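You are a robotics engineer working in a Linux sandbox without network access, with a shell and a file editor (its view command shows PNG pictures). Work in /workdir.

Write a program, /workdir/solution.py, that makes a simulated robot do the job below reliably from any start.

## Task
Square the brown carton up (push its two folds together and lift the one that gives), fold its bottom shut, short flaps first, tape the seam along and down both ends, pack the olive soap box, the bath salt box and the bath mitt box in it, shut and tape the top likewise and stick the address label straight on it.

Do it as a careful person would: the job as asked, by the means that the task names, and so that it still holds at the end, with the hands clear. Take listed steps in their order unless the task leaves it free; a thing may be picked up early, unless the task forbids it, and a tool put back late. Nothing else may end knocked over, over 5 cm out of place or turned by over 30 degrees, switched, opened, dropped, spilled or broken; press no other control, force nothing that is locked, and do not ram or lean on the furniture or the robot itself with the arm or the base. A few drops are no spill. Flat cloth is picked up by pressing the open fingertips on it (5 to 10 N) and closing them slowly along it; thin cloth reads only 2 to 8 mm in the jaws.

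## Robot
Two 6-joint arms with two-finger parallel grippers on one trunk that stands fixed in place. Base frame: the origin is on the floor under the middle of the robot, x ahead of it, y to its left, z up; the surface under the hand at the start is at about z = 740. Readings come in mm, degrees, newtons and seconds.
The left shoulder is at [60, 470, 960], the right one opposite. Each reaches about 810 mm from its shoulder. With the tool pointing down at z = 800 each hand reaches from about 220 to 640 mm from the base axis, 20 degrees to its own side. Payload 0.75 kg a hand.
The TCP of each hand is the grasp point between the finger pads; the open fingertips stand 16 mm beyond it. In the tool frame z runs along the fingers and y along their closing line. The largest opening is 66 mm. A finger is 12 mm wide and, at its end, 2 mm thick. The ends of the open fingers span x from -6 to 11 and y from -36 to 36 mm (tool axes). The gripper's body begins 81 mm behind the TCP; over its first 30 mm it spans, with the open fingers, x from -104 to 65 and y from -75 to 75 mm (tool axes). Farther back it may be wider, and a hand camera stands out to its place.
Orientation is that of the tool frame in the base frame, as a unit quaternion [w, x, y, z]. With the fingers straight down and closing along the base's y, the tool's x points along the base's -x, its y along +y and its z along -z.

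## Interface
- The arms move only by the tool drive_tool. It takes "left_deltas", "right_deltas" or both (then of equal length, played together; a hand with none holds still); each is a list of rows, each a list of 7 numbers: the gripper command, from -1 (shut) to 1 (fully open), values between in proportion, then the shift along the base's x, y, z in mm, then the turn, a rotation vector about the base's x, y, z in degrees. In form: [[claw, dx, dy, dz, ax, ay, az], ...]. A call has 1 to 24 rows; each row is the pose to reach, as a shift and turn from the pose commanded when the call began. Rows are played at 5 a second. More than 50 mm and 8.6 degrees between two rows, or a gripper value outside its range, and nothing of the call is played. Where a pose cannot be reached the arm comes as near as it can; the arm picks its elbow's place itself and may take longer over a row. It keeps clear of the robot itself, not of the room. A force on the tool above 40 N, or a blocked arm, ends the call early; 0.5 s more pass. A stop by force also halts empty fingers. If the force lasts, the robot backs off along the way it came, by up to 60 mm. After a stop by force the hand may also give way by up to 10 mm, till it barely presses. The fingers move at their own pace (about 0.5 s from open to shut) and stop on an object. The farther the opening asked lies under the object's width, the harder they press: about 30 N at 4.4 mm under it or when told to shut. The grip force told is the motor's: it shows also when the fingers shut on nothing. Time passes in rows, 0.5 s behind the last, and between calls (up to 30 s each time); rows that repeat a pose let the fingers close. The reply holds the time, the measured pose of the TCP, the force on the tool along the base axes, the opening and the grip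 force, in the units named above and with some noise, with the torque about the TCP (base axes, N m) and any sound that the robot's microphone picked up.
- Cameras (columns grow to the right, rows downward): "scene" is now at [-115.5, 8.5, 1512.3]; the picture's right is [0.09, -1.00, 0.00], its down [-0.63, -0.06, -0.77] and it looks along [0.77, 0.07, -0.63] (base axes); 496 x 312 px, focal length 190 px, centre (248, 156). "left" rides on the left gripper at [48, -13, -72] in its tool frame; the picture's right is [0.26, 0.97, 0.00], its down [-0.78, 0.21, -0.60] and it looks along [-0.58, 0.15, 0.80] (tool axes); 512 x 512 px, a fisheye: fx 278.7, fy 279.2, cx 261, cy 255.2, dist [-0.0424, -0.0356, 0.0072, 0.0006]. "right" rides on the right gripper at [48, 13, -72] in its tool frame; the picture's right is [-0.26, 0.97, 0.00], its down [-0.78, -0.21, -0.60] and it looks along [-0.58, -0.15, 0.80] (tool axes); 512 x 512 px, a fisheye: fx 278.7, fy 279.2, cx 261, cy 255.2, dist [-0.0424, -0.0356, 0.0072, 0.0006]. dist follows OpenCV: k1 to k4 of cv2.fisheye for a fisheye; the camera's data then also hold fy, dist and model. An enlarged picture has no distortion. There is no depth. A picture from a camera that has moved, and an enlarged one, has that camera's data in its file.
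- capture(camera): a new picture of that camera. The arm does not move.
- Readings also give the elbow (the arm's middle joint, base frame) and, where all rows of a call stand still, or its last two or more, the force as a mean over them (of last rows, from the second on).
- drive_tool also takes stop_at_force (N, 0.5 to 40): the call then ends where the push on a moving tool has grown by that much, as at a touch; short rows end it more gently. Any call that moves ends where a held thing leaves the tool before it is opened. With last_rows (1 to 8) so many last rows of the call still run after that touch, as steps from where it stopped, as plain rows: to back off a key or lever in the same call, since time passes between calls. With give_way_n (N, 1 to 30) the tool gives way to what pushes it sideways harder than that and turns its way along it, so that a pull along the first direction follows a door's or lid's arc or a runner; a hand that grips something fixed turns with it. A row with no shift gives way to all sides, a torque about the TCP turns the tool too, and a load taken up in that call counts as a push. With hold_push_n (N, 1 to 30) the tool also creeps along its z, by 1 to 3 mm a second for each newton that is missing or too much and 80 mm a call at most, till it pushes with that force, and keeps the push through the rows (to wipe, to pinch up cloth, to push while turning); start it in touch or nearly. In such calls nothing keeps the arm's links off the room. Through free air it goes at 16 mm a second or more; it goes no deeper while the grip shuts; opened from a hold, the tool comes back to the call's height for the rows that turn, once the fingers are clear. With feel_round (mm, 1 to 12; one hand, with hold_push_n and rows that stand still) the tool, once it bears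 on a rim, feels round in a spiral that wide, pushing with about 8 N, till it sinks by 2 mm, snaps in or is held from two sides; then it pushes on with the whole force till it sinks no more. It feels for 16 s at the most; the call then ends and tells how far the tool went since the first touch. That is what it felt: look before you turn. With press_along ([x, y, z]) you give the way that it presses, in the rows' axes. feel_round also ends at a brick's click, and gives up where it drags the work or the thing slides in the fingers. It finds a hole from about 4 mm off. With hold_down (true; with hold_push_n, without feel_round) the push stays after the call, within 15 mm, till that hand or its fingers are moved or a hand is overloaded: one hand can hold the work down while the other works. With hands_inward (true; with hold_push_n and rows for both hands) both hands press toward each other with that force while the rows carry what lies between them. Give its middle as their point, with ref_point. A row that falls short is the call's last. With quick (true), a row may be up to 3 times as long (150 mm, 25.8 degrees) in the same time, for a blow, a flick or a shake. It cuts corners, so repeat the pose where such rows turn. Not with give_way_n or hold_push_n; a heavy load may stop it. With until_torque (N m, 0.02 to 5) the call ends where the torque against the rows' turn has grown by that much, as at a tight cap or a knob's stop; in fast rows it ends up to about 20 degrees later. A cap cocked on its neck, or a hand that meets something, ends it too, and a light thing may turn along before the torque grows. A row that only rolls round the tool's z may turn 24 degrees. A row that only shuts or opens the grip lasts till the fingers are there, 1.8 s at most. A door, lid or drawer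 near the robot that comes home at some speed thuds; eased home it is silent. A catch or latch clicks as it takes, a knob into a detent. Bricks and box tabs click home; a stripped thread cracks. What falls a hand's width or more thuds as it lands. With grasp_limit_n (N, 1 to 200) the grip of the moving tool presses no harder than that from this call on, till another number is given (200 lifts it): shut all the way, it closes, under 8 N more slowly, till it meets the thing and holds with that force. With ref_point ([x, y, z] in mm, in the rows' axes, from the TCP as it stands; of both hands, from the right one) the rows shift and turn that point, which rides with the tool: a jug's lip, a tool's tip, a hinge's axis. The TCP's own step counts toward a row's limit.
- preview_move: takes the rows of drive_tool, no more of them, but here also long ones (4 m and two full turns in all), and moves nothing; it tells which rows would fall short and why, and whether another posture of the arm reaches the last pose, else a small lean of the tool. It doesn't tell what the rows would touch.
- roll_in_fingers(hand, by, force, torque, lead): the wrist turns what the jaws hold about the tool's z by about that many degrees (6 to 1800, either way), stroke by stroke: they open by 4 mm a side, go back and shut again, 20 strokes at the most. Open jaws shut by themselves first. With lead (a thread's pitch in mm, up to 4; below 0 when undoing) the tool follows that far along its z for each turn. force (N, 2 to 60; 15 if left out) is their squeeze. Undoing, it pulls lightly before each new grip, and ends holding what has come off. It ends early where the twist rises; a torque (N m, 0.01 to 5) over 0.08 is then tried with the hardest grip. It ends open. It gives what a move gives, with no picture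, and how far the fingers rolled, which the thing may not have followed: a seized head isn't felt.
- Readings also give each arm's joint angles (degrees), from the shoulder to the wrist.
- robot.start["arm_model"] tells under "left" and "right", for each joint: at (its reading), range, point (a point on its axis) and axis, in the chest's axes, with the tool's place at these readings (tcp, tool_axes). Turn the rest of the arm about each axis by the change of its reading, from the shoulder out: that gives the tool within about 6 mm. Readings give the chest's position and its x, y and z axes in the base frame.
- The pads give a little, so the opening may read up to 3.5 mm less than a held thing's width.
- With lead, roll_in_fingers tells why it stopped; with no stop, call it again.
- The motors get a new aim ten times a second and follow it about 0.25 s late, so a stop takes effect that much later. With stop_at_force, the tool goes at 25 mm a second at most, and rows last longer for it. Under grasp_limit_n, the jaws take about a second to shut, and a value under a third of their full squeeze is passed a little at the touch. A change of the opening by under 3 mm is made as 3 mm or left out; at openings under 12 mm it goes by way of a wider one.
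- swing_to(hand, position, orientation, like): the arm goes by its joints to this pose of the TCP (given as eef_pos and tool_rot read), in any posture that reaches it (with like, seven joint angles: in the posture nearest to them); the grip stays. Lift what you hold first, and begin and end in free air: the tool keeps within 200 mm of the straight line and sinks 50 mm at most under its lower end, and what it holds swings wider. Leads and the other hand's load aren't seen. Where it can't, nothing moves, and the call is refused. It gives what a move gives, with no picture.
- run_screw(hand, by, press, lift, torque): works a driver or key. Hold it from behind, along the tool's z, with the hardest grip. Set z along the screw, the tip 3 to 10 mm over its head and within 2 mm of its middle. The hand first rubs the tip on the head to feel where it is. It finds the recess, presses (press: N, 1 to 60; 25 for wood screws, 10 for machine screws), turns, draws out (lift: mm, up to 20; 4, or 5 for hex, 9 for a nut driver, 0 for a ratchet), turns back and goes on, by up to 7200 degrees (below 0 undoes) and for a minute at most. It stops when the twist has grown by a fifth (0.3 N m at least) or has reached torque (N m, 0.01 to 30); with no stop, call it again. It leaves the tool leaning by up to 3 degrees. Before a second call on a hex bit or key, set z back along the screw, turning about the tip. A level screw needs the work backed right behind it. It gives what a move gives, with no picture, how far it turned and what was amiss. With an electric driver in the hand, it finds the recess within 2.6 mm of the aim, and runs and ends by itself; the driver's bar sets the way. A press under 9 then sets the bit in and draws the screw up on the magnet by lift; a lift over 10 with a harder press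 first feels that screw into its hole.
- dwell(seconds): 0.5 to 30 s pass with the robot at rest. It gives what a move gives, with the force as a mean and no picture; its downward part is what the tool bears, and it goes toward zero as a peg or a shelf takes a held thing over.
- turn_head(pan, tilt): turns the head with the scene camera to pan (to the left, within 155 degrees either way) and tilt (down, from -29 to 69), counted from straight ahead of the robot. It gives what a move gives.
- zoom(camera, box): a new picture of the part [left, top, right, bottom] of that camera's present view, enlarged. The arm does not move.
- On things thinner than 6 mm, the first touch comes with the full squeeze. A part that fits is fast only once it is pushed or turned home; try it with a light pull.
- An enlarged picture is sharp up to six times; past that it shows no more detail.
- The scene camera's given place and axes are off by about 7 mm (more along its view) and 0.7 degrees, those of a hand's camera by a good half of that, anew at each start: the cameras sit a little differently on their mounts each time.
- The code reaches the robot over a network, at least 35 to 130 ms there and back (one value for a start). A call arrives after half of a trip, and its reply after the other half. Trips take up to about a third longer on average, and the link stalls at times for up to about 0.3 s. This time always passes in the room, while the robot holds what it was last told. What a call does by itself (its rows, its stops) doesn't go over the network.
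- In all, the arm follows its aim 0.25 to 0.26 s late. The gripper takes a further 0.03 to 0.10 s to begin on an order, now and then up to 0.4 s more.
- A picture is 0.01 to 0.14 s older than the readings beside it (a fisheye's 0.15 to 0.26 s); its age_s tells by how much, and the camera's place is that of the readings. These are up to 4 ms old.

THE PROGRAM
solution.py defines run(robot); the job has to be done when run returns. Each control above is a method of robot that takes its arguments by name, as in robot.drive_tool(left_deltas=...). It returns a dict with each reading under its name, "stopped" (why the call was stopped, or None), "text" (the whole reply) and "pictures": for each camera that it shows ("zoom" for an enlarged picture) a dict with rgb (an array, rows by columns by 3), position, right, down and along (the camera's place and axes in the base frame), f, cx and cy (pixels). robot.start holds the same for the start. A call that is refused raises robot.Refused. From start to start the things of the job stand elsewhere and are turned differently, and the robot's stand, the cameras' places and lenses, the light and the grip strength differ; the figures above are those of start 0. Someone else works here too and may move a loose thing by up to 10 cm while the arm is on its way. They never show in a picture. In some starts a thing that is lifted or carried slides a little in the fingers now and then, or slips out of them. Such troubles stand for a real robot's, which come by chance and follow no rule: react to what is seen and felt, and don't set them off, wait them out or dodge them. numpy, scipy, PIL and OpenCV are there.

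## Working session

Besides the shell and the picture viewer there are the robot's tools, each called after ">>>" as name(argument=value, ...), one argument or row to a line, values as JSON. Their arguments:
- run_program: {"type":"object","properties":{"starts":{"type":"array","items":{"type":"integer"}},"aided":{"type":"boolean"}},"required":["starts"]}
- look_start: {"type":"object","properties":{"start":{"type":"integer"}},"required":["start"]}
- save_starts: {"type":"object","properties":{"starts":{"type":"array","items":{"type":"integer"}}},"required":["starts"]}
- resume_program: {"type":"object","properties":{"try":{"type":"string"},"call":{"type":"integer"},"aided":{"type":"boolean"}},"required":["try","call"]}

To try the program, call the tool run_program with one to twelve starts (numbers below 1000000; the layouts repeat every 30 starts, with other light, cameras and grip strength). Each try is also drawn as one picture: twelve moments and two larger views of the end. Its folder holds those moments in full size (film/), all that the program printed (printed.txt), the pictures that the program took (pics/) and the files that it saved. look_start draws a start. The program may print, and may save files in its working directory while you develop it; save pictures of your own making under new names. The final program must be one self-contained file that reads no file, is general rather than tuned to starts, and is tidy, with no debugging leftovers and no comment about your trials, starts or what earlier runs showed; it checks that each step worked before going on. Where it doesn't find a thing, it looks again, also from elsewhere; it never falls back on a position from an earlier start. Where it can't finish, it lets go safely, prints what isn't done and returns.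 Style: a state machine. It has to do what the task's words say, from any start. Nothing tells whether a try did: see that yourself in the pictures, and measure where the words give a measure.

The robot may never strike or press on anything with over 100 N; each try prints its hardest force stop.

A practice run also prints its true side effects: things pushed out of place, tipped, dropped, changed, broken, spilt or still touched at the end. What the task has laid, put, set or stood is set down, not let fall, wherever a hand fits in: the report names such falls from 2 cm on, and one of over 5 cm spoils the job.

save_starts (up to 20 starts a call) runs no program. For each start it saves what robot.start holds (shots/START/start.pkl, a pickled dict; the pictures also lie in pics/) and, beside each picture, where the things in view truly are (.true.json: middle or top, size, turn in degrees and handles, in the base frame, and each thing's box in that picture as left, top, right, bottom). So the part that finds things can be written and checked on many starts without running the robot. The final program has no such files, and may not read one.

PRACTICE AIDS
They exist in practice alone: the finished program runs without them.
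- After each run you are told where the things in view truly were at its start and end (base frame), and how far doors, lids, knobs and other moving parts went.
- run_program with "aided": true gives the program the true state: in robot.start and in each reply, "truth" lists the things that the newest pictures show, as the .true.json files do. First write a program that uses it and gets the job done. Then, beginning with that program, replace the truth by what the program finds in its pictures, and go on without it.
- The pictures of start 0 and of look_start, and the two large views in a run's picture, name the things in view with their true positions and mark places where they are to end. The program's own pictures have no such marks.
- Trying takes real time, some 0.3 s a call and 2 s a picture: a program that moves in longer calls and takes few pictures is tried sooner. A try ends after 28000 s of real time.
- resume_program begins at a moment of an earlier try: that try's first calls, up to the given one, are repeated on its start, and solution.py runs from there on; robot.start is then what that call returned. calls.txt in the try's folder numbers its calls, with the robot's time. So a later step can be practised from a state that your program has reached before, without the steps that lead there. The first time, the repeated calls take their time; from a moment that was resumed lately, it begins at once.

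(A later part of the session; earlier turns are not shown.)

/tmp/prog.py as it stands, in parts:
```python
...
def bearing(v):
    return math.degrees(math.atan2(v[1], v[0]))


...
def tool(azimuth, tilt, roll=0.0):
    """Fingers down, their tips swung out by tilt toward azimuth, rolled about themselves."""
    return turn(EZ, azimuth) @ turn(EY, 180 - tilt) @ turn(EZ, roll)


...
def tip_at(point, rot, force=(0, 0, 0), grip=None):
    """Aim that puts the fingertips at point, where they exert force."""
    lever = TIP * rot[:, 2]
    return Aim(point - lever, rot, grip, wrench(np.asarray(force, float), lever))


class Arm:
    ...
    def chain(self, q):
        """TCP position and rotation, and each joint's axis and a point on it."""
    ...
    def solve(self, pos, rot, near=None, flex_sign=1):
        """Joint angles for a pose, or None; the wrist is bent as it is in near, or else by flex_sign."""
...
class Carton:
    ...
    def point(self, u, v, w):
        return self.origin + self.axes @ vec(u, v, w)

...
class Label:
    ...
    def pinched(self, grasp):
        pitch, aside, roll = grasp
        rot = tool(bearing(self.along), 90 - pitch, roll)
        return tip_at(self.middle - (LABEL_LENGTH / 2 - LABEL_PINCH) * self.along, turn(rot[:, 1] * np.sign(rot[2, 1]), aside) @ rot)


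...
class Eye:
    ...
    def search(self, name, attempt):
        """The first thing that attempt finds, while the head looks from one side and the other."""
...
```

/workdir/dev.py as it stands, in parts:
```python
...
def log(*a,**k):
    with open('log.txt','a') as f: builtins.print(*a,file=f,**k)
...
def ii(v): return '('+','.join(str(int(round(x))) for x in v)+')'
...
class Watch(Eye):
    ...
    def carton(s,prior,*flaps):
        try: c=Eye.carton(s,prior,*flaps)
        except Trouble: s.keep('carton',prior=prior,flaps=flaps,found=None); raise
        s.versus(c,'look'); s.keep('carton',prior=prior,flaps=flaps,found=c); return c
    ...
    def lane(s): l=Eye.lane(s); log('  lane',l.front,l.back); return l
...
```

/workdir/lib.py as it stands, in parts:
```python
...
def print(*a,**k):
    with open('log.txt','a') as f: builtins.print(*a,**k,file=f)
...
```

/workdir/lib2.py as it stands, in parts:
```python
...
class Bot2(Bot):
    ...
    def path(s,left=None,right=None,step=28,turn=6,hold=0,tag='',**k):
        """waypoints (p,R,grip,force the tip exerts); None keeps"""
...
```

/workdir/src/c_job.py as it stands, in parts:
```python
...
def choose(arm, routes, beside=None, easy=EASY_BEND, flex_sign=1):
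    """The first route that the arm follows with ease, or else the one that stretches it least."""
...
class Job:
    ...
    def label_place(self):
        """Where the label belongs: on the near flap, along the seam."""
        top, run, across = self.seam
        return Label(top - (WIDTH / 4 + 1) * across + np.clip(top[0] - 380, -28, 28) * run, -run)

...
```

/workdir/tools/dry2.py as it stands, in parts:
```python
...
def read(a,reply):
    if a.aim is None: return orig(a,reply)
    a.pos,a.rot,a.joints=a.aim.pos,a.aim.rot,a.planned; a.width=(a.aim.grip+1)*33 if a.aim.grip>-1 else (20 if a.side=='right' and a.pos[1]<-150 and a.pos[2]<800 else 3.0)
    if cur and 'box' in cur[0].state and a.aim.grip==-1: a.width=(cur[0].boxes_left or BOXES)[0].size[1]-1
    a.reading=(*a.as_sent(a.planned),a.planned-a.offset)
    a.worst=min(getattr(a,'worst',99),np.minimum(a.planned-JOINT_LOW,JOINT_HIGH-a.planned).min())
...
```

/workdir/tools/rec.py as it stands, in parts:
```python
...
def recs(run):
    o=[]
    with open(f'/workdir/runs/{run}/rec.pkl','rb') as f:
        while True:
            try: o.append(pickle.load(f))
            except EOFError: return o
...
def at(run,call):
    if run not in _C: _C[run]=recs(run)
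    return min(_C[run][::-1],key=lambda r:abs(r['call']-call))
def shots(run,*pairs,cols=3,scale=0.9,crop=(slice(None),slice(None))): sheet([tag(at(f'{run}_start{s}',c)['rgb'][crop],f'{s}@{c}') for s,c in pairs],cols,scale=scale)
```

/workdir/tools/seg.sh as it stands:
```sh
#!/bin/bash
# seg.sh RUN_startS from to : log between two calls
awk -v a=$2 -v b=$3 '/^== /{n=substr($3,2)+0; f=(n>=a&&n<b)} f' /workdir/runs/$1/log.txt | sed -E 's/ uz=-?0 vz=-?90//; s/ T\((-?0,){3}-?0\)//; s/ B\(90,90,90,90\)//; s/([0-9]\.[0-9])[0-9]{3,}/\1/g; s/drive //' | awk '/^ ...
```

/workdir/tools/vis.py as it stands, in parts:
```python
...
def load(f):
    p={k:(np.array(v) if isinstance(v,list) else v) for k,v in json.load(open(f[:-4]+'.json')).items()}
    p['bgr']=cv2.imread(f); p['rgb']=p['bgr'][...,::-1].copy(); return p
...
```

View /workdir/v/a.png

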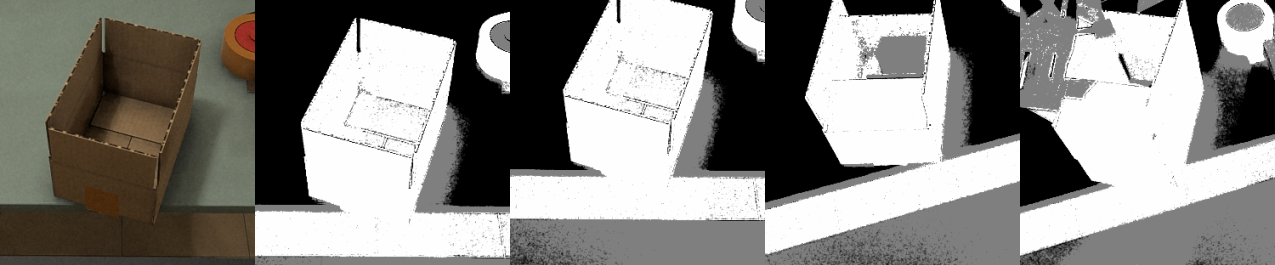

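```bash
cd /workdir; W=170 tools/seg.sh 080_start59 118 215; echo; W=170 tools/seg.sh 080_start2 50 135 | head -24;  python3 -c "
import sys; sys.path.insert(0,'/workdir/tools')
from rec import *
R=recs('080_start2'); print([(r['call'],r['kind']) for r in R if r['call']>80][:12])"
```

```text
make_room@136:  look[139] mid(454,83,780) u-90 uz=0 vz=0 th=31 B(0,0,-36,0)  ERR(7,1,0) yaw0 th0 
  carried[143] mid(445,4,792) u-90 uz=-0 vz=-0 th=44 B(0,0,-36,0)
  look[149] mid(452,14,778) u-89 uz=0 vz=0 th=30 B(0,0,-36,0)  err(7,1,0) yaw-0 tilt0
make_room@149:square@149:  look[152] mid(452,14,778) u-89 uz=0 vz=0 th=30 B(0,0,-36,0)  ERR(7,1,0) yaw0 th0 
[162] L p(343,75,758) e[7.6 7.1 1.3] F(0,1,1) w0.0 R p(459,-130,837) e[  33.4 -185.1   -4.8] F(0,1,0) w0.0 stopped in row 22 (right hand): the arm was blocked (hand on so
!! square: a move was stopped (stopped in row 22 (right hand): the arm was blocked (hand on something outside); the commanded pose is now the measured one)
recover@162:review_squaring@167:  wide[169] mid(470,46,787) u-78 uz=0 vz=0 th=38 B(0,0,-36,0)  err(7,1,0) yaw1 tilt0
  look[170] mid(470,46,787) u-78 uz=0 vz=0 th=38 B(0,0,-27,0)  err(7,1,0) yaw1 tilt0
make_room@170:square@170:  look[173] mid(470,46,787) u-78 uz=0 vz=0 th=38 B(0,0,-27,0)  ERR(8,2,0) yaw0 th0 
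  pushed[186] mid(441,154,793) u-77 uz=0 vz=-0 th=135 B(0,1,-32,0) T(1,0,0,0)
  look[194] mid(457,115,813) u-77 uz=0 vz=0 th=87 B(0,0,-27,0)  err(5,13,0) yaw0 tilt0
stand_up@194:  look[197] mid(457,117,813) u-77 uz=0 vz=0 th=86 B(0,0,-27,0)  ERR(7,8,0) yaw-0 th-6 
  carried[202] mid(395,41,872) u-30 uz=-0 vz=-45 th=95 B(0,1,-70,0) T(0,0,0,1)
[204] L p(401,63,957) e[ -4.3 -10.2  11.1] F(3,-1,0) w26.3 stopped in row 1 (left hand): the force on the tool passed its limit at 40 N (the readings are from after the s
  wide[210] mid(472,159,859) u-28 th=91 B(0,0,-51,0)  err(8,2,0) yaw1 tilt90
  look[210] mid(472,159,859) u-28 th=91 B(0,0,-51,0)  err(8,2,0) yaw1 tilt90
place_carton@210:  look[213] mid(471,159,859) u-28 th=90 B(0,0,-51,0)  ERR(7,2,0) yaw0 th-1 {(2, -1): -7}
  carried[217] mid(350,-1,860) u-31 uz=-1 vz=-89 th=91 B(0,1,-50,0) T(0,0,1,1)
  look[222] mid(356,-2,859) u-30 th=89 B(0,0,-51,0)  err(3,1,0) yaw-0 tilt90

slide_flat@57:  look[60] mid(464,13,746) u-108 uz=0 vz=0 th=2 B(0,0,0,0)  ERR(8,3,0) yaw0 th0 
  look[67] mid(465,15,746) u-108 uz=0 vz=0 th=2 B(0,0,0,0)  ERR(8,5,0) yaw0 th0 
  look[77] mid(450,-28,746) u-85 uz=0 vz=0 th=2 B(0,0,0,0)  err(9,5,0) yaw1 tilt0
slide_flat@77:raise_flap@77:  shadow 0.08
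  look[81] mid(450,-29,746) u-85 uz=0 vz=0 th=2 B(0,0,0,0)  ERR(9,4,-1) yaw0 th0 
  look[102] mid(452,-29,746) u-85 uz=0 vz=0 th=2 B(0,0,-39,0)  err(10,3,0) yaw1 tilt0
raise_flap@102:  shadow 1.68
open_carton@103:  look[106] mid(452,-29,746) u-85 uz=0 vz=0 th=2 B(0,0,-39,0)  ERR(10,4,0) yaw0 th0 
  pushed[126] mid(432,51,813) u-83 uz=0 vz=-0 th=96 B(0,-2,29,0) T(1,0,0,0)
  calib [20, 18] [-0.1  0.2  0.4 -2.6  1.2 -5.6] [-0.1 -0.  -0.2 -1.  -0.  -1.9] [ 0.9 -0.  -0.1 -0.8 -2.9 -4. ] [np.float64(0.4), np.float64(0.2)]
  look[134] mid(458,28,794) u-84 uz=0 vz=0 th=46 B(0,0,69,0)  err(5,5,0) yaw2 tilt0
make_room@134:!! make room: the work is out of the left arm's reach
recover@134:
[(81, 'carton'), (102, 'carton'), (106, 'carton'), (126, 'note'), (134, 'carton'), (137, 'wide'), (138, 'carton'), (141, 'wide'), (142, 'carton'), (145, 'wide'), (146, 'carton'), (149, 'wide')]
```

```bash
cd /workdir; python3 -c "
import sys; sys.path.insert(0,'/workdir/tools')
from rec import *
shots('080',(2,106),(2,126),(2,134),(59,169),(59,197),(59,202),scale=0.85)"; grep -n "^15[0-9]\|^16[0-2]" runs/080_start59/calls.txt | cut -c1-110 | tail -5
```

```text
158:158 234.7 s drive_tool
159:159 236.9 s swing_to
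160:160 238.4 s drive_tool
161:161 240.0 s drive_tool
162:162 244.9 s drive_tool
```

View /workdir/v/a.png

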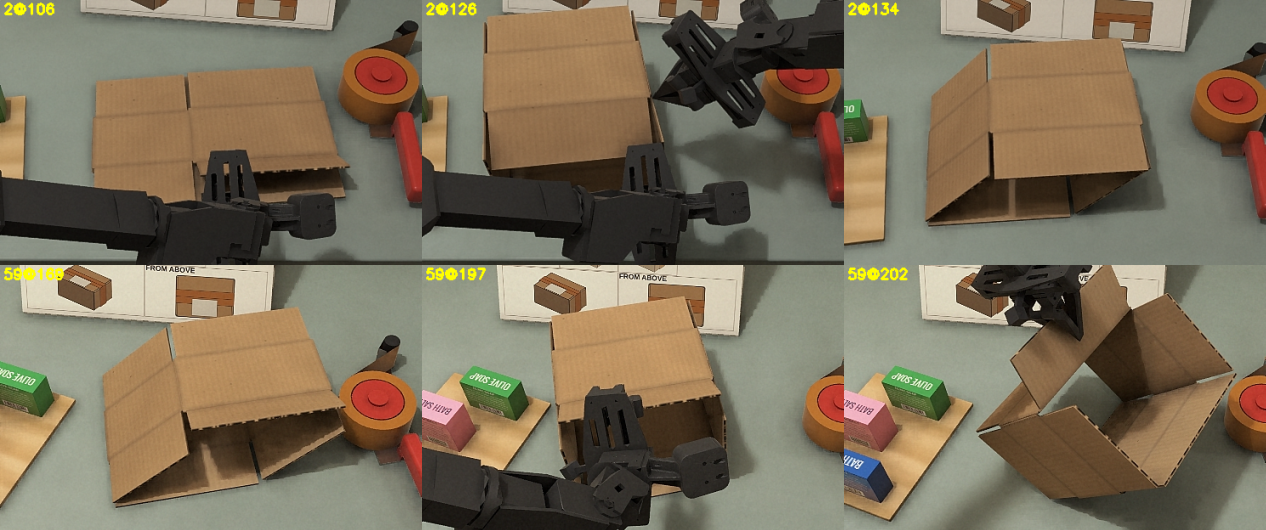

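```bash
cd /workdir; cat > /tmp/l.py <<'EOF'
import sys; sys.path.insert(0,'/workdir/tools')
from rec import *
print([(r['call'],ii(t['centre'][:2])) for r in recs('080_start2') for t in r['truth'] if 'mitt' in t['name']][:12])
j=pickle.load(open('runs/080_start2/state103.pkl','rb')); print(j.lane.front,j.lane.back,j.lane.margin)
for run in ('080_start7','080_start9','077_start12'):
    L=open(f'runs/{run}/log.txt').read(); n=re.search(r'== lay_label @(\d+)',L)[1]
    j=pickle.load(open(f'runs/{run}/state{n}.pkl','rb')); r=j.right
    laid=j.label_place().pinched(j.label_grasp); q=r.solve(laid.pos+90*EZ,laid.rot,flex_sign=j.label_sign)
    print(run,n,ii(r.pos),ii(r.joints),'->',ii(laid.pos),ii(q),j.label_grasp,ii(r.solve(PARKED[RIGHT],tool(0,0))),'wrist',ii(r.chain(r.joints)[3][3]))
EOF
python3 /tmp/l.py; tail -22 runs/080_start7/calls.txt | awk '{printf "%s:%s ",$1,$4}'
```

```text
[(48, '(327,331)'), (51, '(327,331)'), (53, '(327,331)'), (55, '(327,331)'), (57, '(327,331)'), (60, '(327,331)'), (67, '(327,331)'), (77, '(327,331)'), (81, '(327,331)'), (102, '(327,331)'), (106, '(327,331)'), (126, '(327,331)')]
258.0 692 0.8720873683879407
080_start7 651 (330,-376,932) (17,-29,165,-7,-15,107) -> (319,-4,848) (80,35,80,-62,75,-148) (33, 18, 90) (-43,-18,101,0,97,-43) wrist (171,-436,1036)
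080_start9 558 (365,-605,932) (-54,9,127,62,74,-32) -> (320,-12,850) (77,31,83,-55,70,-150) (42, 18, 90) (-43,-18,101,0,97,-43) wrist (244,-726,1035)
077_start12 652 (312,-529,933) (-54,-6,146,64,71,-36) -> (270,31,852) (78,26,84,-37,55,-169) (58, 18, 90) (-43,-18,101,0,97,-43) wrist (190,-649,1036)
634:zoom 635:zoom 636:zoom 637:swing_to 638:drive_tool 639:drive_tool 640:drive_tool 641:drive_tool 642:drive_tool 643:zoom 644:zoom 645:drive_tool 646:drive_tool 647:zoom 648:drive_tool 649:drive_tool 650:zoom 651:zoom 652:zoom 653:drive_tool 654:drive_tool 655:drive_tool 
```

```bash
cd /workdir
cat > /tmp/l.py <<'EOF'
import sys; sys.path.insert(0,'/workdir/tools')
from rec import *
a=Arm(LEFT); a.aim=Aim(PARKED[LEFT],tool(0,0),1,NO_LOAD); q0=a.solve(a.aim.pos,a.aim.rot)
Q=[a.solve(*(lambda m:(m.pos,m.rot))(tip_at(vec(*p)*(1,-1,1),tool(-az,t,-r))),flex_sign=f) for p,(az,t,r),f in SHOWN_POSES]+[q0]
for i,q in enumerate(Q):
    lo=[]
    for t in np.linspace(0,1,21):
        p,r=a.chain(q0+t*(q-q0))[:2]; P=np.vstack([p+HAND_CORNERS@r.T,p+16*r[:,2]]); lo.append(P[P[:,2].argmin()])
    lo=np.array(lo); print(i,ii(q),'end',ii(lo[-1]),'path',ii(lo[lo[:,2].argmin()])); q0=q
for s,c in ((2,103),(59,None),(7,None),(9,None),(12,None),(1,None),(54,None),(40,None)):
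    c=re.search(r'== open_carton @(\d+)',open(f'runs/080_start{s}/log.txt').read())[1]
    j=pickle.load(open(f'runs/080_start{s}/state{c}.pkl','rb')); carton=j.carton; u,v,_=carton.axes.T; left=j.left
    spot = carton.point(62, -HEIGHT / 2 - FLAP + 10, 1.4)
    _, before, _ = choose(left, ([tip_at(spot - 24 * v + 90 * EZ, rot), tip_at(spot - 24 * v + 22 * EZ, rot, grip=SHUT), tip_at(spot, rot, -18 * EZ)] for roll in (90, -90) for aside in (0, -12, -25, -38, -50, -60) for tilt in (46, 42, 38) for rot in [tool(bearing(v) + aside, tilt, roll)]))
    z=before.rot[:,2]; P=tip_at(spot,before.rot).pos+HAND_CORNERS@before.rot.T
    print(s,ii(spot),'tilt',round(np.degrees(np.arccos(-z[2]))),'aside',round(bearing(z)-bearing(v)),'ahead',round(((P-spot)@v).max()),carton.flaps[BACK_BOTTOM])
EOF
python3 /tmp/l.py
```

```text
0 (21,-3,119,31,47,-77) end (390,260,940) path (390,260,940)
1 (37,19,108,44,52,-1) end (330,120,870) path (330,120,870)
2 (48,46,60,37,72,8) end (340,-30,870) path (340,-30,870)
3 (40,22,99,72,33,6) end (405,141,938) path (340,-30,870)
4 (44,44,68,48,72,77) end (448,75,865) path (448,75,865)
5 (20,27,94,37,71,73) end (420,210,870) path (448,75,865)
6 (16,-5,129,58,48,159) end (360,240,940) path (420,210,870)
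7 (37,9,139,157,30,-156) end (325,270,869) path (325,270,869)
8 (12,0,135,-84,-40,-127) end (371,379,898) path (383,254,829)
9 (32,29,85,-158,-67,-116) end (420,150,870) path (420,150,870)
10 (-43,-18,101,0,97,-43) end (250,650,1084) path (420,150,870)
2 (344,-30,745) tilt 38 aside 0 ahead -8 -39.0
59 (350,79,745) tilt 42 aside 0 ahead -16 -39.0
7 (394,80,745) tilt 46 aside 0 ahead -24 -36.0
9 (355,-49,745) tilt 42 aside 0 ahead -16 -39.0
12 (345,-23,745) tilt 42 aside 0 ahead -16 -39.0
1 (360,11,745) tilt 42 aside 0 ahead -16 -42.0
54 (368,114,745) tilt 46 aside 0 ahead -24 -39.0
40 (361,131,745) tilt 46 aside 0 ahead -24 -42.0
```

```bash
cd /workdir && ls && wc -l src/*.py dev.py tools/*.py
```

```text
__pycache__
dev.py
lib.py
lib2.py
pics
runs
shots
solution.py
src
start0
tools
v
   492 src/a_base.py
   263 src/b_model.py
   455 src/c_eye.py
  1060 src/c_job.py
   136 dev.py
     8 tools/build.py
    26 tools/cal.py
    14 tools/dat.py
    28 tools/dry.py
   137 tools/dry2.py
     7 tools/dryres.py
     8 tools/drysol.py
     7 tools/ed.py
    31 tools/fitj.py
    19 tools/fitj2.py
    21 tools/fitk.py
    17 tools/lanes.py
    22 tools/maps.py
    18 tools/mont.py
    20 tools/plan.py
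    25 tools/rec.py
    16 tools/sag.py
    18 tools/scan.py
    10 tools/summ.py
    40 tools/tips.py
    19 tools/vis.py
  2917 total
```

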